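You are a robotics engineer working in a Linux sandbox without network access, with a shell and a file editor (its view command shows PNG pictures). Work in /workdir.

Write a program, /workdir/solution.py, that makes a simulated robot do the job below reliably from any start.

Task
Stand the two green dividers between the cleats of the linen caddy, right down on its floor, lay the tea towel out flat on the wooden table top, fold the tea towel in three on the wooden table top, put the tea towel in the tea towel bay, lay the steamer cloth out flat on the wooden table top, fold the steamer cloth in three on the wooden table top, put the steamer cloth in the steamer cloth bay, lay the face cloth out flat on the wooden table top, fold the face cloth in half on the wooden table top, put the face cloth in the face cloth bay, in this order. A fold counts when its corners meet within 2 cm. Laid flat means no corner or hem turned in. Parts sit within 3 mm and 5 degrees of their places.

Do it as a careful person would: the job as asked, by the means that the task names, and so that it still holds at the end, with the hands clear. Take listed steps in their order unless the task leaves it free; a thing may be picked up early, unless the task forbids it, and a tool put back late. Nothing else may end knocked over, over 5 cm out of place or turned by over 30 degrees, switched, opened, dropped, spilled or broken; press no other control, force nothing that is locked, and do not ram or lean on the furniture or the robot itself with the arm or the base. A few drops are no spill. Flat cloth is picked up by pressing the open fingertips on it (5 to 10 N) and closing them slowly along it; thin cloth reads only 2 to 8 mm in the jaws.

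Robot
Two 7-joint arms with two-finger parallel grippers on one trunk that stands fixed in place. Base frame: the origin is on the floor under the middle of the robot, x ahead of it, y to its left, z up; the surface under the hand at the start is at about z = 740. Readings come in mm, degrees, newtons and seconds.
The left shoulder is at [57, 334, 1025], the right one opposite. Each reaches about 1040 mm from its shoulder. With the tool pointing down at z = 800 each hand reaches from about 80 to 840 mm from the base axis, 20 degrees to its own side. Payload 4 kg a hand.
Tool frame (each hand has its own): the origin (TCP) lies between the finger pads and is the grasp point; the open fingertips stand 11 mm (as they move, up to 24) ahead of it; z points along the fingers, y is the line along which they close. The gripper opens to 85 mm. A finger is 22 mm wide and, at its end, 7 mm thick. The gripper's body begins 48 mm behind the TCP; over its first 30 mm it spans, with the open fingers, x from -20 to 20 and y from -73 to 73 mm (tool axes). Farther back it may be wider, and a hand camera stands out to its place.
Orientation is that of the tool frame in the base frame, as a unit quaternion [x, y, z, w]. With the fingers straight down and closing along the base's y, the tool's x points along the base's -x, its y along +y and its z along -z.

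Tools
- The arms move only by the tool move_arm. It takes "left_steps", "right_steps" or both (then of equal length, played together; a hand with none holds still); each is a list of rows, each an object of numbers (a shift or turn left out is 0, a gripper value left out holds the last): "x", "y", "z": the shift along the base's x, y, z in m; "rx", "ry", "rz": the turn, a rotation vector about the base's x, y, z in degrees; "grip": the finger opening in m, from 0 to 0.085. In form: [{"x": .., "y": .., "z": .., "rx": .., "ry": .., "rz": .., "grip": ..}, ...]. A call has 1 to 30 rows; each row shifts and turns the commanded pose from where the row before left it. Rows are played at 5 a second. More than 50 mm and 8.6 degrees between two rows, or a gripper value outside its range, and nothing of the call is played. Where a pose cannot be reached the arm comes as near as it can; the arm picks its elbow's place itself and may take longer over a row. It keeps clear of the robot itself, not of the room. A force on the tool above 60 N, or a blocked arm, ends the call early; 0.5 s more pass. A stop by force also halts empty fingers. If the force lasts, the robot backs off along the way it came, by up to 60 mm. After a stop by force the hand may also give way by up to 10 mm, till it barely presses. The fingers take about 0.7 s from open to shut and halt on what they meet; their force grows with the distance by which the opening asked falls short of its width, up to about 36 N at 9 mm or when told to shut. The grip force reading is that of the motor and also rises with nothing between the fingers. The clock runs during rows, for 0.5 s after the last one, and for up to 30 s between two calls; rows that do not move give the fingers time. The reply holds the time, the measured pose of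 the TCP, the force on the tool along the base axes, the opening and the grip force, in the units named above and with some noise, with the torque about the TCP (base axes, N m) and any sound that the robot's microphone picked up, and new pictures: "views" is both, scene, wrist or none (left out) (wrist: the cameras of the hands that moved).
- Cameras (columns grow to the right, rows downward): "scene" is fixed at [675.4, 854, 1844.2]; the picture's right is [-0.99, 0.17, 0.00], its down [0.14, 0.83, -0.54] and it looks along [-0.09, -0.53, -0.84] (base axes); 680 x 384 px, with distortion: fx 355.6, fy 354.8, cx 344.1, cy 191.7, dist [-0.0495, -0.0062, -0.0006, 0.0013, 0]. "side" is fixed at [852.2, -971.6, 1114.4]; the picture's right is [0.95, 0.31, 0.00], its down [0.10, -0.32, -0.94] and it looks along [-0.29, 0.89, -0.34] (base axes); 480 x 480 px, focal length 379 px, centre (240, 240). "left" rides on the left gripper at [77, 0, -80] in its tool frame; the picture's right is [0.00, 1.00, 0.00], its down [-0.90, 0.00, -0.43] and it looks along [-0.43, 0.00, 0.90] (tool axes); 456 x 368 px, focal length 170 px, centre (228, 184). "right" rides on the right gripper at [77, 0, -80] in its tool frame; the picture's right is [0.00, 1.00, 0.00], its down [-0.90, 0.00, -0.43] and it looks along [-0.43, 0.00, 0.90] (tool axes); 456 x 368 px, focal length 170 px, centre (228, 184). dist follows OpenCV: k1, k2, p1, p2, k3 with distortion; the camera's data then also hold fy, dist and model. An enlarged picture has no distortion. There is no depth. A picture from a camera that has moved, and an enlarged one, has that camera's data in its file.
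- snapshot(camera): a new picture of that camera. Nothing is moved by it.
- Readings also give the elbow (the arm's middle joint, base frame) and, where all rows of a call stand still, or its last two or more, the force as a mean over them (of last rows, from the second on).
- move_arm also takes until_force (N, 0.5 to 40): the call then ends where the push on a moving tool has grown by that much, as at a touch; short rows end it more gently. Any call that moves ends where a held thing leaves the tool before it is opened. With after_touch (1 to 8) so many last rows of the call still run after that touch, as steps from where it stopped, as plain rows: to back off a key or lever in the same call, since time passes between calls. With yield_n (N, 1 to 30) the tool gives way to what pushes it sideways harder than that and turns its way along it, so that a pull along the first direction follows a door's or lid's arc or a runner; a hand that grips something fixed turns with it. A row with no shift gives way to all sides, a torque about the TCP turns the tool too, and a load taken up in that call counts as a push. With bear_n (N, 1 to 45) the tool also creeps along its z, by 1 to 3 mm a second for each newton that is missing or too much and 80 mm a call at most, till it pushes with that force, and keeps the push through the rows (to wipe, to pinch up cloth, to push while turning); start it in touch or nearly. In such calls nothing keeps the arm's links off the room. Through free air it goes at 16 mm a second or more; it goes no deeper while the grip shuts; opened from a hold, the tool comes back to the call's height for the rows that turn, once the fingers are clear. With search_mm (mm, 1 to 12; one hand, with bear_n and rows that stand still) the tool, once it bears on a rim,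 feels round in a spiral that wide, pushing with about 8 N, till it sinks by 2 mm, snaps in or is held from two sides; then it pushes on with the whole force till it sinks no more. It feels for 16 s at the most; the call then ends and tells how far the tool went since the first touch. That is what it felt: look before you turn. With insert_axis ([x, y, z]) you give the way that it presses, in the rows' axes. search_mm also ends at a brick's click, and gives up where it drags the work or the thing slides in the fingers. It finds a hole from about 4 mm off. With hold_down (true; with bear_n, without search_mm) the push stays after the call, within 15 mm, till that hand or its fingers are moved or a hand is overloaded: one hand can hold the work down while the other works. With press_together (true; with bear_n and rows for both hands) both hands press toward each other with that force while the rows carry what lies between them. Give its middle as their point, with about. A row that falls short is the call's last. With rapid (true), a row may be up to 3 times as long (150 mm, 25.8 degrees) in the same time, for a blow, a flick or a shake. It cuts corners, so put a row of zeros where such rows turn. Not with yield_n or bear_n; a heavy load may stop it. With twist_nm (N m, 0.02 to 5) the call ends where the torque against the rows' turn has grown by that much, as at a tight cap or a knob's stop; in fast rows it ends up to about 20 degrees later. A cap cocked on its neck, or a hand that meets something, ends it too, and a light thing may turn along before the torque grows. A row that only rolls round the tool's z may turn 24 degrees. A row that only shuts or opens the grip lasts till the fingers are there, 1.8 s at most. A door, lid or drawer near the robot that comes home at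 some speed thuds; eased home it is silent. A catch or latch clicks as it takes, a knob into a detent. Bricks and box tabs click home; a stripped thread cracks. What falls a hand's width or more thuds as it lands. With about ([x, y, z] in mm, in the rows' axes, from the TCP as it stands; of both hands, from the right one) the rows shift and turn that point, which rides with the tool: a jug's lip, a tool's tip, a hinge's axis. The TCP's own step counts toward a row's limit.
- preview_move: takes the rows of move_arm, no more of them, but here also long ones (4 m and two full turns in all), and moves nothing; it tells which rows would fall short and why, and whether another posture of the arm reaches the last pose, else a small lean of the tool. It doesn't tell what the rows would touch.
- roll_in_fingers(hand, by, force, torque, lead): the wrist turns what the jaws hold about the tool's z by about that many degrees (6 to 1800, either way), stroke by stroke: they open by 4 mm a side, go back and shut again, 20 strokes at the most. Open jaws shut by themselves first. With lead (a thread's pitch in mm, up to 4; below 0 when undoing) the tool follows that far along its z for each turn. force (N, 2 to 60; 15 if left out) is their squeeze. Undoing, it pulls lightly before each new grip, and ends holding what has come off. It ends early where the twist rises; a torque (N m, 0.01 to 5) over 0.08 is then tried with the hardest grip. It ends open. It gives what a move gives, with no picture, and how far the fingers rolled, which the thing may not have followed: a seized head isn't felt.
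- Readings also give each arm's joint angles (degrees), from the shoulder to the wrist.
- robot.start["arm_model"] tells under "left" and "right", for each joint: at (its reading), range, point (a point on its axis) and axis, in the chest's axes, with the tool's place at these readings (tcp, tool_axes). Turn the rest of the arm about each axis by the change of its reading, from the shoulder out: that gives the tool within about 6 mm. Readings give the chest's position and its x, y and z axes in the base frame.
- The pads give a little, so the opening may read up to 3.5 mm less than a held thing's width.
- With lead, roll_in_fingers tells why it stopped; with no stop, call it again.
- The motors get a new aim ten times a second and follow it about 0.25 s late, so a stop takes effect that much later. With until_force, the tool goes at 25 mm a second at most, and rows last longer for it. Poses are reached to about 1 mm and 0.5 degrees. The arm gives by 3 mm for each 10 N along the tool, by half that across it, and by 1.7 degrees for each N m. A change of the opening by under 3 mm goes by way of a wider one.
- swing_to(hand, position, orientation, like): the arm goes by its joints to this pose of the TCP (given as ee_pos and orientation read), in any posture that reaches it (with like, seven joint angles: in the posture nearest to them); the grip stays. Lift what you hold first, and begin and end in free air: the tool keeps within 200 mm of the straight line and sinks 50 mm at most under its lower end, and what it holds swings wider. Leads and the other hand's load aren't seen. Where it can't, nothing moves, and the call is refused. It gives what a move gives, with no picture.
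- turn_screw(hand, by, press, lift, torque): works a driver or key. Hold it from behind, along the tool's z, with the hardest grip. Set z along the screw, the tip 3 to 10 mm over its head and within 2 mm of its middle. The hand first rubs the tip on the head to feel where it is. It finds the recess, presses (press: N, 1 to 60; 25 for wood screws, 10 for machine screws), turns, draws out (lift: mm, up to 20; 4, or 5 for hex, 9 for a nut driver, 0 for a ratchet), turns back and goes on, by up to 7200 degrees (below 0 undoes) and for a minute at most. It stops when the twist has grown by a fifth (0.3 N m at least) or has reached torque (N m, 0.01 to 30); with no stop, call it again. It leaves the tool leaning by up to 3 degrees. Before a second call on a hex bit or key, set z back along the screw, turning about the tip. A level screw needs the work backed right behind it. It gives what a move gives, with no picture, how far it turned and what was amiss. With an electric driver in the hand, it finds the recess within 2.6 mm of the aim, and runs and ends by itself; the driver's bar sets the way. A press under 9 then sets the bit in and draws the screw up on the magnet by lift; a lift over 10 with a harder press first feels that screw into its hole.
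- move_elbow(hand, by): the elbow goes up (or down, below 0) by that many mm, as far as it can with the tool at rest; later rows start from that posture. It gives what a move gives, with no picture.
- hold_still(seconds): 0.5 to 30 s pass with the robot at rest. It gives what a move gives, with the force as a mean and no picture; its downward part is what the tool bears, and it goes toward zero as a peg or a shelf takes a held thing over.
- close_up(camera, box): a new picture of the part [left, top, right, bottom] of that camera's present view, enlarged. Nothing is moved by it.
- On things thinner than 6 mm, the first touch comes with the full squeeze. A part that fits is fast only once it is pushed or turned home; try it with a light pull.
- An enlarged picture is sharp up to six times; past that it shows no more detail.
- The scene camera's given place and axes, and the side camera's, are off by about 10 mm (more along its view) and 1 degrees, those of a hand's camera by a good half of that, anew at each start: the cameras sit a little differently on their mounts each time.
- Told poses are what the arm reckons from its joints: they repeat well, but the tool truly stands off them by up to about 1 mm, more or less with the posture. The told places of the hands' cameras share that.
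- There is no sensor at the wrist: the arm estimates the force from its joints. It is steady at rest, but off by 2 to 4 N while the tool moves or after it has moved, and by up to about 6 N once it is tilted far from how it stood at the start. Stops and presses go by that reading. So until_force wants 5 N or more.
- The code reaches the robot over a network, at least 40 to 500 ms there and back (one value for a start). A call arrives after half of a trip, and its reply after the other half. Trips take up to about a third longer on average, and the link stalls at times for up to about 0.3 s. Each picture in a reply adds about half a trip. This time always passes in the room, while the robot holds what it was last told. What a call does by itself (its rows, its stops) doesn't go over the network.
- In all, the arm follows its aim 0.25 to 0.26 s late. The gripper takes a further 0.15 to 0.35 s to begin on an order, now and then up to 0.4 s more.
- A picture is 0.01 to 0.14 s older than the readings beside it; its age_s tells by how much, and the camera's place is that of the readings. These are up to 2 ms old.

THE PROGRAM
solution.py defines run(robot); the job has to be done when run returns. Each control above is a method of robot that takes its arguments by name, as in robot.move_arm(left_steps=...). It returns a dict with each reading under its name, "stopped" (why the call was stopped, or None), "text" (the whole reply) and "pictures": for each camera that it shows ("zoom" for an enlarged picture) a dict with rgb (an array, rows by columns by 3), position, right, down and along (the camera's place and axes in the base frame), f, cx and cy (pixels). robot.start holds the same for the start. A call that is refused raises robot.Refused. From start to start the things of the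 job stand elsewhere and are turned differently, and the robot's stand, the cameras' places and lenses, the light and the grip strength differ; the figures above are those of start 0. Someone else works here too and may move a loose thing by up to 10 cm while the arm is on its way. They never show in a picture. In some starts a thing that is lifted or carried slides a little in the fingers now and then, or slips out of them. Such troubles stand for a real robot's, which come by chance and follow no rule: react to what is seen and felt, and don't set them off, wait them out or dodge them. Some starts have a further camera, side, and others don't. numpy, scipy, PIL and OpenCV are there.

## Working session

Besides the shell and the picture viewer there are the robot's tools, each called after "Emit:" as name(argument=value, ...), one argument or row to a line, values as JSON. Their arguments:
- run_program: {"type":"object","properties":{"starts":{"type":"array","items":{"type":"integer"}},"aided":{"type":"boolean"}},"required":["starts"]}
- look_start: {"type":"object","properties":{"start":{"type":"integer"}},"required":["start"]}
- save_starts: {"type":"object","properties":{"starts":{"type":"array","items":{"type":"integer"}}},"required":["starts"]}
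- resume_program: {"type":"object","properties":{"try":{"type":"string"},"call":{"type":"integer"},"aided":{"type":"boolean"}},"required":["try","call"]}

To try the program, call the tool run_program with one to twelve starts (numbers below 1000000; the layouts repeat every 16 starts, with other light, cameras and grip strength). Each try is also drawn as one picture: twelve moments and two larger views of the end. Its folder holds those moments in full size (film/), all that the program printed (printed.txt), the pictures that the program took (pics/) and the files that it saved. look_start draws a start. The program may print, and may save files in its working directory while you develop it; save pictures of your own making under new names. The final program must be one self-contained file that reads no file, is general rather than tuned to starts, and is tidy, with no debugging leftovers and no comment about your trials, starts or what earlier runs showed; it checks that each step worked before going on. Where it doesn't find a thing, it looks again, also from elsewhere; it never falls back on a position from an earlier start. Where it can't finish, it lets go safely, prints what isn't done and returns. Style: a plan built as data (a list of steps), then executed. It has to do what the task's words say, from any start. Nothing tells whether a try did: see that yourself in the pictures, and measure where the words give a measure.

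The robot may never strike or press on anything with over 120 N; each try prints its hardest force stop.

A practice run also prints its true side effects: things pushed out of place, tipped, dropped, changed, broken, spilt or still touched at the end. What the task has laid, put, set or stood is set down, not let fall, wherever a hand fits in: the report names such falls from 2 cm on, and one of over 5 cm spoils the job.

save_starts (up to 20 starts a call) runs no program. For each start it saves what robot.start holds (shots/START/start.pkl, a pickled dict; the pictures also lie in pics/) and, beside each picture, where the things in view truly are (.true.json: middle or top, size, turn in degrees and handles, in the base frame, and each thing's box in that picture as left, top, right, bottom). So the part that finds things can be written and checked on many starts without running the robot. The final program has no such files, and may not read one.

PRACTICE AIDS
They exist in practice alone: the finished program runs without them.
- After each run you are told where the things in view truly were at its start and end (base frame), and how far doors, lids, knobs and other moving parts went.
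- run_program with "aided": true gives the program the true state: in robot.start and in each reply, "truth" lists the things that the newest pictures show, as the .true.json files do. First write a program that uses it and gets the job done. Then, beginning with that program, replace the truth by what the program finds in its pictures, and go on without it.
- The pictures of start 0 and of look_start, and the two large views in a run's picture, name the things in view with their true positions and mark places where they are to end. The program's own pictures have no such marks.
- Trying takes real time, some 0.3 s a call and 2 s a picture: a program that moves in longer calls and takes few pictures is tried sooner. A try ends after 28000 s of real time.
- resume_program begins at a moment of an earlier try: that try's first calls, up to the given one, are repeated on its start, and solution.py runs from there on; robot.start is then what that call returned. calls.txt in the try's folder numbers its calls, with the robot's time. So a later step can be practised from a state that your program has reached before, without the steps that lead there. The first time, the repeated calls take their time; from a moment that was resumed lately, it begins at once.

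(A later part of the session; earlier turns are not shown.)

```bash
cd /workdir; cat dev/p5_shape.py dev/p6_grip.py
```

```text
# ---------------------------------------------------------------- seeing cloth

# bay: where its bay lies along the caddy; overshoot: how far past its place a fold is drawn.
Cloth = namedtuple("Cloth", "name colour length width thickness layers bay bay_width overshoot")
TEA_TOWEL = Cloth("tea towel", BLUE, 380.0, 250.0, 2.0, 3, -150.0, 165.0, 6.0)
STEAMER_CLOTH = Cloth("steamer cloth", GREY, 250.0, 250.0, 2.0, 3, 3.5, 118.0, 10.0)
FACE_CLOTH = Cloth("face cloth", PINK, 240.0, 240.0, 5.0, 2, 153.5, 158.0, 15.0)
CLOTHS = (TEA_TOWEL, STEAMER_CLOTH, FACE_CLOTH)

Tip = namedtuple("Tip", "index xy inward angle")


def fabric(plan, cloth):
    """The cells of a plan that show this cloth; the tea towel's white checks are told by the blue beside them."""
    blue = morph(plan.classes == BLUE, cv2.MORPH_OPEN, 1.5 / plan.cell)
    checks = morph(blue, cv2.MORPH_DILATE, 9 / plan.cell) & np.isin(plan.classes, (BLUE, GREY))
    mask = checks if cloth.colour == BLUE else (plan.classes == cloth.colour) & ~checks
    return morph(morph(mask, cv2.MORPH_CLOSE, 1.5 / plan.cell), cv2.MORPH_OPEN, 1 / plan.cell)


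class Shape:
    """The outline of a cloth seen from above, as points a millimetre apart that run counterclockwise."""

    def __init__(self, plan, mask):
        self.plan = plan
        contour = max(cv2.findContours(np.uint8(mask), cv2.RETR_EXTERNAL, cv2.CHAIN_APPROX_NONE)[0], key=len)
        self.mask = cv2.fillPoly(np.zeros(mask.shape, np.uint8), [contour], 1) > 0
        self.area = self.mask.sum() * plan.cell ** 2
        self.centre = plan.places(self.mask).mean(0)
        ring = gaussian_filter1d(plan.xy(contour[:, 0]), 1.0, axis=0, mode="wrap")
        ring = np.vstack([ring, ring[:1]])
        run = np.r_[0, np.cumsum(np.linalg.norm(np.diff(ring, axis=0), axis=1))]
        self.outline = np.transpose([np.interp(np.arange(0, run[-1], 1.0), run, ring[:, k]) for k in (0, 1)])

    def stretch_of(self, first, last):
        return self.outline[np.arange(first, last + 1) % len(self.outline)]

    @cached_property
    def tips(self):
        """The outward bends of the outline."""
        ahead, behind = (np.roll(self.outline, shift, 0) - self.outline for shift in (-14, 14))
        bend = np.degrees(np.arctan2(behind[:, 1] * ahead[:, 0] - behind[:, 0] * ahead[:, 1], (behind * ahead).sum(1))) % 360
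        tips = []
        for k in np.flatnonzero((bend < 150) & (bend == minimum_filter1d(bend, 25, mode="wrap"))):
            sides = [self.stretch_of(k + 5, k + 20), self.stretch_of(k - 20, k - 5)[::-1]]
            ways = [unit(side[8:].mean(0) - side[:8].mean(0)) for side in sides]
            angle = (heading(ways[1]) - heading(ways[0])) % 360
            tips.append(Tip(k, self.outline[k], bearing(heading(ways[0]) + angle / 2), bend[k]))
        return tips

    @cached_property
    def frame(self):
        """The four corners, counterclockwise, at which straight lines along the outline's sides meet."""
        corners = cv2.boxPoints(cv2.minAreaRect(np.float32(self.outline))).astype(float)
        corners = corners[np.argsort([heading(corner - self.centre) for corner in corners])]
        for reach in (25, 8):
            lines = []
            for start, end in zip(corners, np.roll(corners, -1, 0)):
                way = unit(end - start)
                along, aside = ((self.outline - start) @ np.transpose([way, across(way)])).T
                side = self.outline[(np.abs(aside) < reach) & (along > 12) & (along < length(end - start) - 12)]
                line = cv2.fitLine(np.float32(side), cv2.DIST_L1, 0, 0.01, 0.01).ravel() if len(side) > 30 else np.r_[way, start]
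                lines.append(np.r_[across(line[:2]), -across(line[:2]) @ line[2:]])
            meetings = np.cross(np.roll(lines, 1, 0), lines)
            corners = meetings[:, :2] / meetings[:, 2:]
        return corners

    @cached_property
    def sides(self):
        """The length of the frame from each corner to the next."""
        return np.linalg.norm(np.roll(self.frame, -1, 0) - self.frame, axis=1)

    def size_errors(self, long, short):
        """How much longer each side of the frame is than that of a rectangle of this size."""
        return min((self.sides - size for size in ((long, short) * 2, (short, long) * 2)), key=length)

    def nearest_point(self, xy):
        return self.outline[np.argmin(np.linalg.norm(self.outline - xy, axis=1))]

    def depth(self, xy):
        """How far inside the outline each place lies; below 0 outside."""
        inside, outside = (cv2.distanceTransform(np.uint8(mask), cv2.DIST_L2, 5) for mask in (self.mask, ~self.mask))
        cells = np.clip(np.int32(np.round(self.plan.cells(xy))), 0, np.array(self.mask.shape[::-1]) - 1)
        return (inside - outside)[cells[..., 1], cells[..., 0]] * self.plan.cell


def cloth_on_table(bench, plan, cloth):
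    """The largest patch of this cloth in a plan, the caddy left out; None if there is none to speak of."""
    mask = next(blobs(fabric(plan, cloth) & ~plan.inside(bench.caddy.corners(3))), None)
    return Shape(plan, mask) if mask is not None and mask.sum() * plan.cell ** 2 > 4000 else None


def overview(bench, place, height=470.0):
    bench.travel({"left": bench.camera_over("left", place + (45, 0), height), "right": bench.rest("right")})
    return Plan(bench.view("left"), bench.low + 4, bench.high - 4, bench.z, 2.0)


def find_cloth(bench, cloth):
    """Bring the left camera over a cloth and give its shape."""
    lookouts = [bench.caddy.point(p) for p in ((40, 560), (100, 760), (150, 330), (-100, 400))]
    place = bench.places.get(cloth, lookouts[0])
    for _ in range(8):
        shape = cloth_on_table(bench, overview(bench, place), cloth)
        if shape is None and not lookouts:
            break
        if shape is None:
            place = lookouts.pop(0)
            continue
        low, high = np.maximum(shape.outline.min(0) - 45, bench.low + 4), np.minimum(shape.outline.max(0) + 45, bench.high - 4)
        if length((low + high) / 2 - place) < 75:
            view = bench.view("left", np.insert(Box((low + high) / 2, 0.0, high - low).corners(), 2, bench.z, 1))
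            shape = cloth_on_table(bench, Plan(view, low, high, bench.z + cloth.thickness, 0.8), cloth)
            if shape:
                bench.places[cloth] = shape.centre
                return shape
        place = (low + high) / 2
    raise Trouble("the %s is not to be found on the table" % cloth.name)


def bay_of(bench, cloth):
    return Box(bench.caddy.point((cloth.bay, 0)), bench.caddy.angle, (cloth.bay_width, DIVIDER_TOP[0] + 2))


def cloth_in_bay(bench, cloth):
    """Bring the right camera over a cloth's bay and give the shape of what shows of the cloth there, if any."""
    bay = bay_of(bench, cloth)
    bench.travel({"left": bench.rest("left"), "right": bench.camera_over("right", bay.point((0, 35)), 340, bay.angle + 90, 12)})
    frame, z = bay.corners(45), bench.z + CADDY_FLOOR + cloth.layers * cloth.thickness
    plan = Plan(bench.view("right", np.insert(frame, 2, z, 1)), frame.min(0), frame.max(0), z, 0.8)
    mask = max(itertools.islice(blobs(fabric(plan, cloth)), 4), key=lambda mask: (mask & plan.inside(bay.corners())).sum(), default=None)
    return Shape(plan, mask) if mask is not None and mask.sum() * plan.cell ** 2 > 6000 else None


def has_moved(bench, cloth, shape, hand, rise):
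    """Whether the camera of a hand that hovers over a cloth sees it elsewhere; rise is how high the cloth may stand."""
    view = bench.view(hand)
    plan = Plan(view, np.maximum(view.eye[:2] - 190, bench.low + 6), np.minimum(view.eye[:2] + 190, bench.high - 6), shape.plan.z, 2.0)
    wrong = 0
    for mask, sign in ((plan.classes == WOOD, 1), (fabric(plan, cloth) & ~plan.inside(bench.caddy.corners(60)), -1)):
        places = plan.places(mask)
        leeway = 8 + rise * np.linalg.norm(places - view.eye[:2], axis=1) / (view.eye[2] - bench.z - rise)
        wrong += (sign * shape.depth(places) > leeway).sum() * plan.cell ** 2
    return wrong > 500


# ---------------------------------------------------------------- holding cloth

Hold = namedtuple("Hold", "xy inward floor", defaults=(0.0,))
Bite = namedtuple("Bite", "opening tilt swivel crosswise force", defaults=(False, 9.0))
Station = namedtuple("Station", "xy z turn span", defaults=(0.0, None))
SPLAYS = (0.0, 7.0, 14.0, 22.0)


class Touch(namedtuple("Touch", "pose drift")):
    """Shut fingertips on the table; the hand moves by drift for each millimetre that they open."""

    def opened(self, opening):
        """The pose in which the lower fingertip touches the table at this opening; the fingers swing on links."""
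        slope = abs(self.pose.rot.apply([0, 1, 0])[2])
        reach = math.sqrt(57 ** 2 - (opening / 2 - 6) ** 2) - 56.7
        return Pose(self.pose.pos + at(self.drift * opening, (opening / 2 + 7) * slope + reach), self.pose.rot, float(opening))


class Finger:
    """One hand's part in a grip. The outer fingertip comes down on the hold and gathers the cloth toward the inner one."""

    def __init__(self, bench, hand, hold, yaw, bite, middle, splay):
        self.bench, self.hand, self.hold, self.yaw, self.bite = bench, hand, hold, yaw, bite
        way = bearing(yaw if bite.crosswise else yaw + 90)
        self.inward = way * np.sign(way @ hold.inward)
        self.place = hold.xy + bite.opening * self.inward
        self.offset = self.place - middle
        self.pitch = -math.copysign(splay, bearing(yaw) @ self.offset)
        touches = (Touch(pivoted(pose, tips_of(pose), at(across(self.inward), 0), -bite.tilt), -0.5 * self.inward)
                   for pose in bench.stances(hand, at(self.place, bench.z + hold.floor), yaw, level=True, pitch=self.pitch))
        self.touch = next((touch for touch in touches if bench.arms.slack(hand, touch.opened(bite.opening)) > 0), None)
        self.poses = []

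    def fits(self, shape):
        """Whether both fingertips come down on the table, clear of the caddy and of other cloths."""
        if self.touch is None or self.hold.floor > 0:
            return self.touch is not None
        places = self.place + (np.outer((-0.5, 0, 0.5), bearing(self.yaw + 90)) + self.touch.drift) * (self.bite.opening + 4)
        other = (shape.plan.sample(np.isin(shape.plan.classes, (BLUE, PINK, GREY)), places[None])[0] > 0.5) & (shape.depth(places) < -5)
        return not other.any() and all(self.bench.on_table(xy, 24) for xy in places)

    def carrying(self, station):
        offset = self.offset if station.span is None else unit(self.offset) * station.span / 2
        place = (self.hand, at(station.xy + turned(offset, station.turn), self.bench.z + station.z), self.yaw + station.turn)
        return station.z < 10 and self.bench.stance(*place, level=True, pitch=self.pitch) or self.bench.stance(*place, pitch=self.pitch)

    def strain(self, route):
        """Plan the poses for a route and give a cost for leaning and twisting the hand; None if the wrist cannot follow."""
        wide = self.touch.opened(self.bite.opening)
        self.poses = [raised(wide, 60), wide, self.touch.opened(0), *map(self.carrying, route)]
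        if any(pose is None for pose in self.poses):
            return None
        turns = [0, 0, 0] + [station.turn for station in route]
        twist = max(abs(self.yaw + turn - self.bench.arms.azimuth(self.hand, pose.pos)) for turn, pose in zip(turns, self.poses))
        first, last = (math.degrees(slant(pose.rot)) for pose in (wide, self.poses[-1]))
        return None if twist > 150 else 1.5 * first + 0.6 * last + 300 * abs(self.poses[-1].rot.apply([0, 1, 0])[2]) + 0.1 * twist

    @cached_property
    def sweep(self):
        return self.bench.arms.sweep(self.hand, self.poses)


def finger_options(bench, shape, hand, hold, bite, middle, route, splay):
    """The ways in which a hand can take a hold and follow a route, as (cost, finger)."""
    options, azimuth = [], bench.arms.azimuth(hand, hold.xy)
    swivels = {share * bite.swivel for share in (0, 0.5, -0.5, 1, -1)}
    for swivel, side in itertools.product(swivels, (0, 180) if bite.crosswise else (90, -90)):
        yaw = azimuth + wrap(heading(hold.inward) + swivel + side - azimuth)
        if abs(yaw + route[-1].turn - bench.arms.azimuth(hand, route[-1].xy)) < 170:
            finger = Finger(bench, hand, hold, yaw, bite, middle, splay)
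            if finger.fits(shape) and (strain := finger.strain(route)) is not None:
                options.append((strain + 0.8 * abs(swivel), finger))
    return options


def middle_of(holds, bite):
    """The point between the hands once they have shut on these holds."""
    return np.mean([hold.xy + bite.opening * hold.inward for hold in holds], 0)


def choose_grip(bench, shape, holds, bite, routes=None):
    """The easiest way to take these holds and follow one of the (cost, stations) routes; two hands lean apart if they must."""
    middle = middle_of(holds, bite)
    routes = routes or [(0, [Station(middle, 50)])]
    resting = {hand: bench.arms.body(hand, bench.rest(hand))[None] for hand in HANDS}
    for splay in SPLAYS[:1] if len(holds) == 1 else SPLAYS:
        grips = []
        for (route_cost, route), hands in itertools.product(routes, itertools.permutations(HANDS, len(holds))):
            leftward = (holds[0].xy - holds[-1].xy) * (1 if hands[0] == "left" else -1)
            if all(turned(unit(leftward), turn)[1] > -0.4 for turn in [0] + [station.turn for station in route]):
                options = [finger_options(bench, shape, hand, hold, bite, middle, route, splay) for hand, hold in zip(hands, holds)]
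                grips += [Grip(bench, fingers, route, route_cost + sum(costs)) for costs, fingers in (zip(*c) for c in itertools.product(*options))]
        for grip in sorted(grips, key=lambda grip: grip.cost):
            if room(*(grip.fingers[hand].sweep if hand in grip.fingers else resting[hand] for hand in HANDS)) > 8:
                return grip
        if not grips:
            break
    return None


class Grip:
    """One or two hands that pinch a cloth and take it along a route."""

    def __init__(self, bench, fingers, route, cost):
        self.bench, self.arms, self.route, self.cost = bench, bench.arms, route, cost
        self.fingers = {finger.hand: finger for finger in fingers}
        self.touches = {finger.hand: finger.touch for finger in fingers}
        self.bite = fingers[0].bite

    def hover(self, opening):
        goals = {hand: self.bench.within_reach(hand, raised(touch.opened(opening), 60, opening)) for hand, touch in self.touches.items()}
        self.bench.travel({hand: self.bench.rest(hand) for hand in HANDS} | goals)

    def stroke(self, openings, height, force, drag=(0.0, 0.0)):
        """Press the fingertips on the cloth, slide them through these openings, then drag the cloth by so much."""
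        arms = self.arms
        arms.move({hand: raised(touch.opened(openings[0]), height) for hand, touch in self.touches.items()}, 120)
        for _ in range(4):
            arms.move({hand: [Pose()] * 5 for hand in self.touches}, bear_n=force)
            if min(arms.force(hand)[2] for hand in self.touches) > 0.6 * force:
                break
        paths = {hand: [Pose(arms.aim[hand].pos + touch.opened(opening).pos - touch.opened(openings[0]).pos + (k / 50, 0, 0), None, opening)
                        for k, opening in enumerate(openings[1:], 1)] for hand, touch in self.touches.items()}
        arms.move({hand: path + [shifted(path[-1], at(drag, 0))] for hand, path in paths.items()}, 50, bear_n=force)

    def take(self, cloth, shape, rise, least=0.0):
        """Pinch the cloth, unless it has been moved; lets go again if a hand comes up empty or holds less than the least."""
        self.hover(self.bite.opening)
        if length(shape.centre - self.bench.doubted) > 4 and any(has_moved(self.bench, cloth, shape, hand, rise) for hand in self.fingers):
            self.bench.doubted = shape.centre
            raise Trouble("the %s has been moved" % cloth.name)
        self.stroke([*np.arange(self.bite.opening, 3.9, -5.0), 0.0, 0.0], 2 + 1.5 * cloth.thickness, self.bite.force)
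        for _ in range(2):
            slack = [hand for hand in self.fingers if self.arms.holds(hand) and self.arms.state[hand + "_finger_force"] < 20]
            if slack:
                self.arms.move({hand: [Pose(grip=max(self.arms.opening(hand) + 1.5, 3.5)), Pose(grip=0.0)] for hand in slack})
        self.arms.move({hand: raised(self.arms.aim[hand], 12) for hand in self.fingers}, 60)
        missed = [finger.hold.xy for hand, finger in self.fingers.items() if not self.arms.holds(hand) or self.arms.opening(hand) < least]
        self.bench.misses = self.bench.misses + missed if missed else []
        if missed:
            self.unpinch(cloth)
            raise Trouble("the fingers missed the %s" % cloth.name)

    def span(self):
        return length(np.subtract(*(tips_of(self.arms.measured(hand)) for hand in self.fingers)))

    def paths(self, stations):
        paths = {hand: [f.carrying(station) for station in stations] for hand, f in self.fingers.items()}
        return None if any(pose is None for path in paths.values() for pose in path) else paths

    def carry(self, stations, speed):
        """Go through the stations; if that fails or a hand loses its hold, put the cloth down on the table."""
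        paths = self.paths(stations)
        if not (paths and self.arms.move(paths, speed) and all(map(self.arms.holds, self.fingers))):
            self.put_down()
            raise Undone("the cloth could not be carried: %s" % (self.arms.state["stopped"] or "it slipped or was out of reach"))

    def stretch(self, station, most):
        """Draw the hands apart till the cloth is taut between them; gives the span that leaves it so."""
        paths = self.paths([station._replace(span=most)])
        if paths and most > self.span() and not self.arms.move(paths, 16, until_force=6):
            return self.span() - 5
        return self.span()

    def put_down(self):
        """Lower whatever is held to the middle of the table, the hands staying as they are to each other."""
        tips = np.mean([tips_of(self.arms.aim[hand]) for hand in self.fingers], 0)
        goal = work_area(self.bench).centre - (60, 0)
        for height in (max(tips[2], self.bench.z + 150), self.bench.z + 12):
            paths = {}
            for hand in self.fingers:
                now = self.arms.aim[hand]
                others = np.mean([tips_of(self.arms.aim[h]) for h in self.fingers], 0)
                place = at(goal + (tips_of(now) - others)[:2], height)
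                paths[hand] = self.bench.stance(hand, place, yaw_of(now)) or Pose(place - TIP * now.rot.apply(UP), now.rot)
            self.arms.move(paths, 200)
        self.let_go()

    def unpinch(self, cloth, turn=0.0, drag=(0.0, 0.0), share=1.0):
        """Undo the pinch where the hands are now, turned by so much: the fingers open on the table and draw the crease flat."""
        for hand, finger in self.fingers.items():
            now = self.arms.aim[hand]
            self.touches[hand] = Touch(raised(now, self.bench.z + finger.hold.floor - tips_of(now)[2]), -0.5 * turned(finger.inward, turn))
        self.stroke(np.arange(0, share * (self.bite.opening + 12) + 1, 6.0), 2 + cloth.thickness, 6, drag)
        self.arms.move({hand: self.bench.within_reach(hand, raised(self.arms.aim[hand], 70)) for hand in self.fingers})

    def let_go(self, way=(0.0, 0.0)):
        """Open the fingers, easing the pinched edge over along this way, and lift the hands clear."""
        now = {hand: self.arms.aim[hand] for hand in self.fingers}
        self.arms.move({hand: [Pose(grip=22.0), shifted(pose, at(way, 1)), shifted(pose, at(way, 70))] for hand, pose in now.items()}, 120)

    def smooth_down(self, way):
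        """Open the fingers a little, ease the pinched edge over along this way, press it flat and lift the hands clear."""
        now = {hand: self.arms.aim[hand] for hand in self.fingers}
        self.arms.move({hand: [Pose(grip=2 * self.arms.opening(hand) + 8), Pose(), Pose(), shifted(pose, at(way, 3))] for hand, pose in now.items()}, 60)
        self.arms.move({hand: [Pose()] * 8 for hand in now}, bear_n=6)
        self.arms.move({hand: shifted(pose, at(way, 70)) for hand, pose in now.items()}, 120)


def work_area(bench):
    """The stretch of table beside the caddy that both hands reach."""
    near, right = max(bench.low[0] + 36, 335.0), bench.caddy.corners()[:, 1].max() + 60
    return Box(np.array([near + 210, right + 135]), 0.0, (420.0, 270.0))
```

```bash
cd /workdir; cat dev/p7_cloth.py dev/p8_plan.py
```

```text
# ---------------------------------------------------------------- laying out, folding and stowing

Lay = namedtuple("Lay", "centre held")
Fold = namedtuple("Fold", "leading two_plies")
Fault = namedtuple("Fault", "depth xy inward corner")
AHEAD = np.array([1.0, 0.0])
STRAIGHT = 8.0
CORNER_DEPTH, SWEEP = 12.0, 3.0
ARC = ((0.08, 0.2), (0.25, 0.38), (0.5, 0.45), (0.75, 0.38), (0.92, 0.2), (1, 0))


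def descent(end, way, hang, turn, floor=0.0, drag=30.0):
    """Stations that let a cloth hanging this long down while drawing it out along a way, the fingers stopping at end."""
    return [Station(end - way * (hang + drag) * back, floor + z, turn)
            for back, z in ((1, hang + 14), (0.9, hang - 10), (0.65, 0.66 * hang), (0.15, 0.13 * hang + 4), (0, 8))]


def ascent(middle, top):
    """Stations that lift a cloth from where it was pinched and bring it to the top station."""
    return [Station(middle, min(90, 0.5 * top.z)),
            Station(middle + 0.15 * (top.xy - middle), 0.8 * top.z, top.turn / 3),
            Station(middle + 0.6 * (top.xy - middle), top.z, top.turn * 2 / 3), top]


def hang_routes(middle, body, lays):
    """Routes that lift a cloth whose body lies this way from the fingers and lay it by one of the (cost, end, way, hang) lays."""
    routes = []
    for cost, end, way, hang in lays:
        shortest = wrap(heading(-way) - heading(body))
        for turn in (shortest, shortest - math.copysign(360, shortest)):
            if abs(turn) < 215:
                down = descent(end, way, hang, turn, drag=45.0)[:-1] + [Station(end, 24, turn), Station(end - SWEEP * way, 8, turn)]
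                routes.append((cost + 0.1 * abs(turn), ascent(middle, down[0]) + down))
    return routes


def misses_at(bench, tip):
    return sum(length(xy - tip.xy) < 60 for xy in bench.misses)


def cornerness(bench, tip):
    """How likely a tip of the outline is a corner that the fingers can get."""
    return math.exp(-((tip.angle - 92) / 18) ** 2) - 0.4 * max(misses_at(bench, tip) - 1, 0)


def held_tips(bench, cloth, shape):
    """For each tip of the outline, whether the last lay held the cloth there."""
    lay = bench.last_lay.get(cloth)
    in_place = lay is not None and length(shape.centre - lay.centre) < 130
    return [in_place and min(length(tip.xy - xy) for xy in lay.held) < 45 for tip in shape.tips]


def corner_opening(cloth):
    """The opening of the fingers that raises a ridge in a corner; stiffer cloth needs more."""
    return 26 + 5 * cloth.thickness


def corner_holds(bench, cloth, tips):
    """The holds and the bite that raise a ridge across these tips; a wider bite where the fingers have come up empty."""
    misses = min(max(misses_at(bench, tip) for tip in tips), 3)
    holds = [Hold(tip.xy + tip.inward * CORNER_DEPTH, tip.inward) for tip in tips]
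    return holds, Bite(corner_opening(cloth) * (1 + misses / 6), 0.0, 24)


def inset(cloth):
    """How far from its corner a cloth is held."""
    return CORNER_DEPTH + corner_opening(cloth)


def firm_hold(cloth):
    """The least opening that a hold on two plies reads; a single ply slips out."""
    return 0.65 * cloth.thickness


def diagonal(cloth):
    """How far the cloth hangs below fingers that hold one corner."""
    return math.hypot(cloth.length, cloth.width) - inset(cloth)


def hem_candidates(bench, cloth, shape, stuck):
    """Pairs of tips by which the cloth is likely to fall open, as (score, first, second), the best first."""
    held, pairs = held_tips(bench, cloth, shape), []
    for (i, a), (j, b) in itertools.permutations(enumerate(shape.tips), 2):
        chord, run = length(b.xy - a.xy), (b.index - a.index) % len(shape.outline)
        if 140 < chord < max(cloth.length + 10, 295) and run < min(1.9 * chord, len(shape.outline) / 2):
            inward = across(unit(b.xy - a.xy))
            bulge = ((a.xy - shape.stretch_of(a.index, a.index + run)) @ inward).max() / chord
            behind = ((shape.outline - a.xy) @ inward).max() / cloth.length
            whole = max(math.exp(-((run - side) / 25) ** 2) for side in (cloth.width, cloth.length))
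            score = 2.1 * (cornerness(bench, a) + cornerness(bench, b)) + 1.6 * whole + 3 * behind + 1.5 * min(chord / cloth.width, 1)
            score -= 4.2 * bulge + 2 * (run / chord - 1) + (chord > cloth.length + 8)
            score -= 2 * (held[i] and held[j]) + (2 if stuck else 0.3) * (held[i] + held[j])
            pairs.append((score, i, j))
    return sorted(pairs, reverse=True)


def lay_down(bench, cloth, grip, stations, hang):
    """Draw the hanging cloth out along the stations, undo the pinch, and note where the held tips are."""
    grip.carry(stations, 200)
    end, way = stations[-1], unit(stations[-1].xy - stations[0].xy)
    drag = (SWEEP + 8) * way
    held = [tips_of(bench.arms.aim[hand])[:2] - inset(cloth) * turned(finger.inward, end.turn) + drag for hand, finger in grip.fingers.items()]
    grip.unpinch(cloth, end.turn, drag)
    bench.places[cloth] = end.xy - way * (hang / 2 - 20)
    bench.last_lay[cloth] = Lay(bench.places[cloth], held)


def lane(bench, cloth):
    """The lay that draws a cloth out along the work area by one tip."""
    return 0, work_area(bench).point((diagonal(cloth) / 2 + 6, 0)), AHEAD, diagonal(cloth)


def hem_lays(bench, cloth, margin):
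    """The lays that draw a cloth out along the work area, held this far from a hem."""
    area, hang = work_area(bench), cloth.length - margin
    near = area.point((-0.15 * area.size[0] - 0.35 * cloth.length, 0))
    return [(0, near + (margin + 14) * AHEAD, -AHEAD, hang), (10, near + hang * AHEAD, AHEAD, hang)]


def hang_by_tip(bench, cloth, shape, lays=None):
    """Lift the cloth by its likeliest corner and draw it out; its lowest point, a corner, trails."""
    scores = [100 * cornerness(bench, tip) + 0.5 * length(tip.xy - shape.centre) - 90 * held
              for tip, held in zip(shape.tips, held_tips(bench, cloth, shape))]
    best, grip = -math.inf, None
    for k in np.argsort(scores)[::-1]:
        if scores[k] > best:
            (hold,), bite = corner_holds(bench, cloth, [shape.tips[k]])
            routes = [(cost + abs(skew) / 2, route) for skew in (0, 40, -40)
                      for cost, route in hang_routes(middle_of([hold], bite), turned(hold.inward, skew), lays or [lane(bench, cloth)])]
            option = choose_grip(bench, shape, [hold], bite, routes)
            if option and scores[k] - option.cost > best:
                best, grip = scores[k] - option.cost, option
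    if grip is None:
        raise Trouble("no tip of the %s is in reach" % cloth.name)
    grip.take(cloth, shape, 45, firm_hold(cloth))
    grip.carry(grip.route[:4], 250)
    lay_down(bench, cloth, grip, grip.route[4:], diagonal(cloth))
    return True


def hang_by_hem(bench, cloth, shape):
    """Lift the cloth by two tips, draw the edge between them taut and lay the cloth out; False if no such edge is in reach."""
    history, margin = bench.history[cloth], 0.7 * inset(cloth)
    stuck = bool(history) and shape.area < 1.06 * history[-1][1].area and not is_spread(shape, cloth, 30)
    best, grip = 2.0, None
    for score, i, j in hem_candidates(bench, cloth, shape, stuck)[:5]:
        if score > best + 0.4:
            holds, bite = corner_holds(bench, cloth, [shape.tips[i], shape.tips[j]])
            routes = hang_routes(middle_of(holds, bite), across(unit(holds[1].xy - holds[0].xy)), hem_lays(bench, cloth, margin))
            option = choose_grip(bench, shape, holds, bite, routes)
            if option and score - option.cost / 120 > best:
                best, grip = score - option.cost / 120, option
    if grip is None:
        return False
    grip.take(cloth, shape, 35, firm_hold(cloth))
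    grip.carry(grip.route[:4], 250)
    span = grip.stretch(grip.route[3], cloth.length - 2 * margin + 25)
    aside = np.array([0.0, max(span + 2 * margin + 10 - work_area(bench).size[1], 0) / 2])
    down = [station._replace(xy=station.xy + aside, span=span) for station in grip.route[4:]]
    lay_down(bench, cloth, grip, down if grip.paths(down) else grip.route[4:], cloth.length - margin)
    return True


def turned_in(shape):
    """Where the outline falls short of its frame, the deepest place first."""
    faults = []
    for k, corner in enumerate(shape.frame):
        way, back = (unit(shape.frame[(k + step) % 4] - corner) for step in (1, -1))
        inward = unit(way + back)
        faults.append(Fault(((shape.outline - corner) @ inward).min(), corner, inward, True))
        side = corner + np.outer(np.arange(35, shape.sides[k] - 35, 5), way)
        if len(side):
            depths = -shape.depth(side)
            faults.append(Fault(depths.max(), side[depths.argmax()], across(way), False))
    return sorted(faults, key=lambda fault: -fault.depth)


def is_spread(shape, cloth, leeway):
    return np.abs(shape.size_errors(cloth.length, cloth.width)).max() < leeway and shape.area > (1 - leeway / 200) * cloth.length * cloth.width


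def is_flat(shape, cloth):
    return is_spread(shape, cloth, 12) and turned_in(shape)[0].depth < STRAIGHT


def stroke_out(bench, cloth, shape, fault):
    """Pin the cloth with one finger and stroke what is turned up outward with the other."""
    grip = choose_grip(bench, shape, [Hold(fault.xy - 6 * fault.inward, fault.inward)], Bite(min(2 * fault.depth + 26, 84.0), -1.5, 20))
    if grip:
        grip.hover(0.0)
        grip.stroke(np.linspace(0, grip.bite.opening, round(grip.bite.opening / 6)), 1 + cloth.thickness, 6)
        bench.arms.go({hand: bench.within_reach(hand, raised(bench.arms.aim[hand], 60)) for hand in grip.fingers})
    return bool(grip)


def pinch_out(bench, cloth, shape, fault):
    """Pinch a ridge into a curled corner, which straightens it, and draw that flat again."""
    hold, bite = Hold(fault.xy + 9 * fault.inward, fault.inward), Bite(38.0, 0.0, 12, crosswise=True, force=7.0)
    grip = fault.corner and fault.depth < 18 and choose_grip(bench, shape, [hold], bite)
    if grip:
        grip.take(cloth, shape, 15)
        grip.unpinch(cloth)
    return bool(grip)


def mend(bench, cloth, shape, tried, leeway):
    """Work on the worst fault of a cloth that is spread out, in a way not yet tried there in vain; False if there is none."""
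    fault = turned_in(shape)[0]
    if is_spread(shape, cloth, leeway) and STRAIGHT <= fault.depth < 36 and len(tried) < 6:
        for remedy in (pinch_out, stroke_out):
            if not any(used is remedy and length(fault.xy - old.xy) < 45 and fault.depth > old.depth - 3 for used, old in tried):
                tried.append((remedy, fault))
                if remedy(bench, cloth, shape, fault):
                    return True
    return False


def turn_over(bench, cloth, shape):
    """Lay a spread cloth on its other face, so that what is tucked under comes up; the hem it is held by stays turned for now."""
    fault, bite, grips = turned_in(shape)[0], Bite(corner_opening(cloth), 0.0, 0), []
    strip = CORNER_DEPTH + bite.opening / 2
    for k in np.flatnonzero(shape.sides < cloth.width + 30):
        a, b = np.roll(shape.frame, -k, 0)[:2]
        along = unit(b - a)
        if (fault.xy - a) @ across(along) > 60:
            holds = [Hold(corner + side * 18 * along + CORNER_DEPTH * across(along), across(along)) for corner, side in ((a, 1), (b, -1))]
            lays = [(cost, end + strip * way, way, hang) for cost, end, way, hang in hem_lays(bench, cloth, inset(cloth))]
            grips.append(choose_grip(bench, shape, holds, bite, hang_routes(middle_of(holds, bite), -across(along), lays)))
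    grip = min(filter(None, grips), key=lambda grip: grip.cost, default=None)
    if grip is None:
        return False
    grip.take(cloth, shape, 15)
    grip.carry(grip.route, 200)
    way, held = unit(grip.route[-1].xy - grip.route[4].xy), [tips_of(bench.arms.aim[hand])[:2] for hand in HANDS]
    bench.places[cloth] = grip.route[-1].xy - way * (cloth.length - strip) / 2
    bench.last_lay[cloth] = Lay(bench.places[cloth], held)
    grip.let_go(4 * way)
    return True


def next_moves(cloth, shape, history):
    """The ways to go on with a cloth that is not flat, the most promising first; history holds the last (move, shape before it)."""
    moves, areas = [move for move, _ in history], [before.area for _, before in history] + [shape.area]
    depth = turned_in(shape)[0].depth if is_spread(shape, cloth, 20) else 0
    relaid = moves[-1:] == [hang_by_hem] and is_spread(history[-1][1], cloth, 20)
    if turn_over not in moves[-2:] and (STRAIGHT if relaid else 16) <= depth < (99 if relaid else 36):
        return turn_over, hang_by_hem, hang_by_tip
    stalled = moves[-4:] == [hang_by_hem] * 4 and max(areas[-3:]) < 1.04 * max(areas[-5:-3]) and not is_spread(shape, cloth, 30)
    return (hang_by_tip,) if stalled else (hang_by_hem, hang_by_tip)


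def take_out(bench, cloth):
    """Lift a cloth that lies badly in its bay back onto the table."""
    shape, bay = cloth_in_bay(bench, cloth), bay_of(bench, cloth)
    if shape is None:
        return
    spots = bay.point([(aside * (cloth.bay_width / 2 - 35), along) for aside in (-1, 0, 1) for along in range(-90, 91, 10)])
    spot, way = spots[np.argmax(shape.depth(spots))], across(bearing(bay.angle))
    hold = Hold(spot - 22 * way, way, CADDY_FLOOR)
    down = descent(*lane(bench, cloth)[1:], 0.0)
    grip = choose_grip(bench, shape, [hold], Bite(44.0, 0.0, 0), [(0, [Station(spot, down[0].z)] + down)])
    if grip is None:
        raise Trouble("the %s is out of reach in the caddy" % cloth.name)
    bench.doubted = shape.centre
    grip.take(cloth, shape, 20)
    grip.carry(grip.route, 200)
    grip.let_go()


def make_room(bench, cloth):
    """Have this cloth on the table, and move the others out of the work area, each to the freest lane."""
    area = work_area(bench)
    for _ in range(5):
        plan = overview(bench, bench.caddy.point((40, 560)), 500)
        shapes = {c: shape for c in CLOTHS[CLOTHS.index(cloth):] if (shape := cloth_on_table(bench, plan, c))}
        bench.places.update({c: shape.centre for c, shape in shapes.items()})
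        in_the_way = [c for c in shapes if c is not cloth and area.holds(plan.places(shapes[c].mask), 20).sum() * plan.cell ** 2 > 800]
        if not in_the_way:
            return None if cloth in shapes else take_out(bench, cloth)
        other, lays = in_the_way[0], []
        taken = sum(shape.mask for c, shape in shapes.items() if c is not other)
        for y in np.arange(bench.high[1] - 110, area.centre[1] + 270, -30):
            end = np.array([bench.low[0] + 70 + diagonal(other), y])
            track = end - np.array([(0, 0), (0.7, 0.36), (1, 0), (0.7, -0.36)]) * diagonal(other)
            lays.append(((taken * plan.inside(track)).sum() * plan.cell ** 2 / 100, end, AHEAD, diagonal(other)))
        hang_by_tip(bench, other, find_cloth(bench, other), sorted(lays, key=lambda lay: lay[0])[:2])
    raise Trouble("there is no room on the table")


def lay_flat(bench, cloth):
    """Hang and draw out the cloth, by one tip or by a hem, and mend it, till it lies flat where it can be folded."""
    make_room(bench, cloth)
    tried, history = [], bench.history.setdefault(cloth, [])
    for _ in range(24):
        shape = find_cloth(bench, cloth)
        if is_flat(shape, cloth) and folding_grip(bench, cloth, shape):
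            history.clear()
            return
        if not mend(bench, cloth, shape, tried, 50 if history and history[-1][0] is turn_over else 20):
            move = next(move for move in next_moves(cloth, shape, history) if move(bench, cloth, shape))
            history.append((move, shape))
            tried.clear()
    raise Trouble("the %s would not lie flat" % cloth.name)


def folding_grip(bench, cloth, shape):
    """The easiest grip that folds a flat cloth so that it can then be stowed, with the way it draws; None if there is none."""
    bite, grips = Bite(36.0 + 2 * cloth.thickness, 0.0, 0), []
    for k in range(4):
        a, b, c, d = np.roll(shape.frame, -k, 0)
        way, run = unit(c + d - a - b), length(c + d - a - b) / 2
        if run > cloth.length - 30:
            aside, ridge, width = 14 * unit(b - a), bite.opening / 2, run / cloth.layers + 6
            holds = [Hold(start + (end - start) / cloth.layers + side * aside - (ridge + (5.5 if cloth.layers == 3 else 3)) * way, way) for start, end, side in ((a, d, 1), (b, c, -1))]
            middle = middle_of(holds, bite)
            if cloth.layers == 3:
                travel = (c + d) / 2 + (cloth.overshoot - ridge) * way - middle
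                route = [Station(middle + share * travel, 8 + rise * length(travel)) for share, rise in ARC]
                edge = d - width * way, c - width * way
            else:
                end = middle + way * (run / 2 - 2 * ridge + cloth.overshoot)
                route = [Station(middle - ridge * way, run / 4)] + descent(end, way, run / 2 - ridge, 0.0, cloth.thickness, 45.0)
                edge = c + (cloth.overshoot - ridge) * way, d + (cloth.overshoot - ridge) * way
            grip = choose_grip(bench, shape, holds, bite, [(0, route)])
            later = grip and stowing_grip(bench, cloth, shape, *edge, width)
            if later:
                grips.append((grip.cost + later.cost, k, grip, way))
    return min(grips)[2:] if grips else None


def fold(bench, cloth):
    """Pinch a crease across the cloth and draw it over: from a third to the far hem, or from the middle till both halves trail."""
    shape = find_cloth(bench, cloth)
    choice = is_flat(shape, cloth) and folding_grip(bench, cloth, shape)
    if not choice:
        raise Undone("the %s no longer lies flat within reach" % cloth.name)
    grip, way = choice
    grip.take(cloth, shape, 8)
    bench.folds[cloth] = Fold(-way if cloth.layers == 3 else way, min(map(bench.arms.opening, HANDS)))
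    grip.carry(grip.route, 120)
    grip.let_go(0.43 * grip.bite.opening * way)
    bench.places[cloth] = grip.route[-1].xy - way * cloth.length / cloth.layers / 2
    if not is_folded(find_cloth(bench, cloth), cloth):
        raise Undone("the corners of the %s do not meet" % cloth.name)


def is_folded(shape, cloth):
    width = cloth.length / cloth.layers
    errors = shape.size_errors(cloth.width, width)
    return (-25 if cloth.layers == 3 else -45) < errors.min() and errors.max() < 20 and shape.area < (cloth.width + 12) * (width + 20)


def stowing_grip(bench, cloth, shape, a, b, width):
    """The grip that takes a folded cloth by its edge from a to b and draws it over a wall into its bay, so that all layers trail."""
    along, bay = unit(b - a), bay_of(bench, cloth)
    holds = [Hold(corner + side * 25 * along - 8 * across(along), across(along)) for corner, side in ((a, 1), (b, -1))]
    bite = Bite(48.0, 8.0, 0, force=7.0)
    middle, hang, routes = middle_of(holds, bite), width - 32, []
    top = CADDY_FLOOR + DIVIDER_HEIGHT
    for side in (-1, 1):
        way = side * bearing(bay.angle)
        turn, wall = wrap(heading(-way) - heading(across(along))), bay.centre - way * cloth.bay_width / 2
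        up = [Station(middle + across(along) * hang * share, z, turn * turning)
              for share, z, turning in ((0.15, 0.6 * hang, 0), (0.45, top + hang + 30, 0), (0.45, top + hang + 30, 0.5))]
        down = [Station(wall + way * run, z, turn) for run, z in ((-26, top + hang + 30), (-26, top + hang - 20), (0.45 * hang, top + 0.5 * hang),
                                                                  (0.9 * hang, CADDY_FLOOR + 0.35 * hang), ((cloth.bay_width - width) / 2 + hang, CADDY_FLOOR + 9))]
        routes.append((0.3 * abs(turn), up + down))
    return choose_grip(bench, shape, holds, bite, routes)


def stow(bench, cloth):
    """Pinch all layers at the edge where the top one would else fall open, carry the cloth hanging and lay it into its bay."""
    bench.search_caddy(SEATED_DIVIDERS)
    shape = find_cloth(bench, cloth)
    edge = np.argmax((shape.frame + np.roll(shape.frame, -1, 0)) @ bench.folds[cloth].leading)
    grip = is_folded(shape, cloth) and stowing_grip(bench, cloth, shape, *np.roll(shape.frame, -edge, 0)[:2], shape.sides.min())
    if not grip:
        raise Undone("the %s no longer lies folded within reach" % cloth.name)
    retried = bool(bench.misses)
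    grip.take(cloth, shape, 22)
    if min(map(bench.arms.opening, HANDS)) < min(bench.folds[cloth].two_plies, 2.4) + 0.5:
        grip.unpinch(cloth, share=0.5)
        bench.misses = [] if retried else [shape.centre]
        raise (Undone if retried else Trouble)("the fingers got only the top layer of the %s" % cloth.name)
    grip.carry(grip.route[:4], 150)
    grip.carry(grip.route[4:], 80)
    grip.smooth_down(16 * unit(grip.route[-1].xy - grip.route[-2].xy))
    shape = cloth_in_bay(bench, cloth)
    if not (shape and is_folded(shape, cloth) and bay_of(bench, cloth).holds(shape.outline, 6).all()):
        raise Undone("the %s does not lie folded in its bay" % cloth.name)


# ---------------------------------------------------------------- the plan

Step = namedtuple("Step", "words action subject tries")

PLAN = [
    Step("find the table and the caddy", Bench.survey, (), 3),
    Step("stand a divider between the far cleats", seat_divider, ("far",), 8),
    Step("stand a divider between the near cleats", seat_divider, ("near",), 8),
    Step("lay the tea towel out flat", lay_flat, (TEA_TOWEL,), 40),
    Step("fold the tea towel in three", fold, (TEA_TOWEL,), 6),
    Step("put the tea towel in its bay", stow, (TEA_TOWEL,), 6),
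    Step("lay the steamer cloth out flat", lay_flat, (STEAMER_CLOTH,), 40),
    Step("fold the steamer cloth in three", fold, (STEAMER_CLOTH,), 6),
    Step("put the steamer cloth in its bay", stow, (STEAMER_CLOTH,), 6),
    Step("lay the face cloth out flat", lay_flat, (FACE_CLOTH,), 40),
    Step("fold the face cloth in half", fold, (FACE_CLOTH,), 6),
    Step("put the face cloth in its bay", stow, (FACE_CLOTH,), 6),
]


def run(robot):
    bench, failures, index = Bench(robot), Counter(), 0
    while index < len(PLAN) and failures[index] < PLAN[index].tries:
        step = PLAN[index]
        try:
            step.action(bench, *step.subject)
            index += 1
        except (Trouble, robot.Refused) as trouble:
            print("%s: %s" % (step.words, trouble))
            failures[index] += 1
            bench.free_hands()
            if isinstance(trouble, Undone):
                index = [other.subject for other in PLAN].index(step.subject)
    bench.free_hands()
    for step in PLAN[index:]:
        print("not done:", step.words)
```

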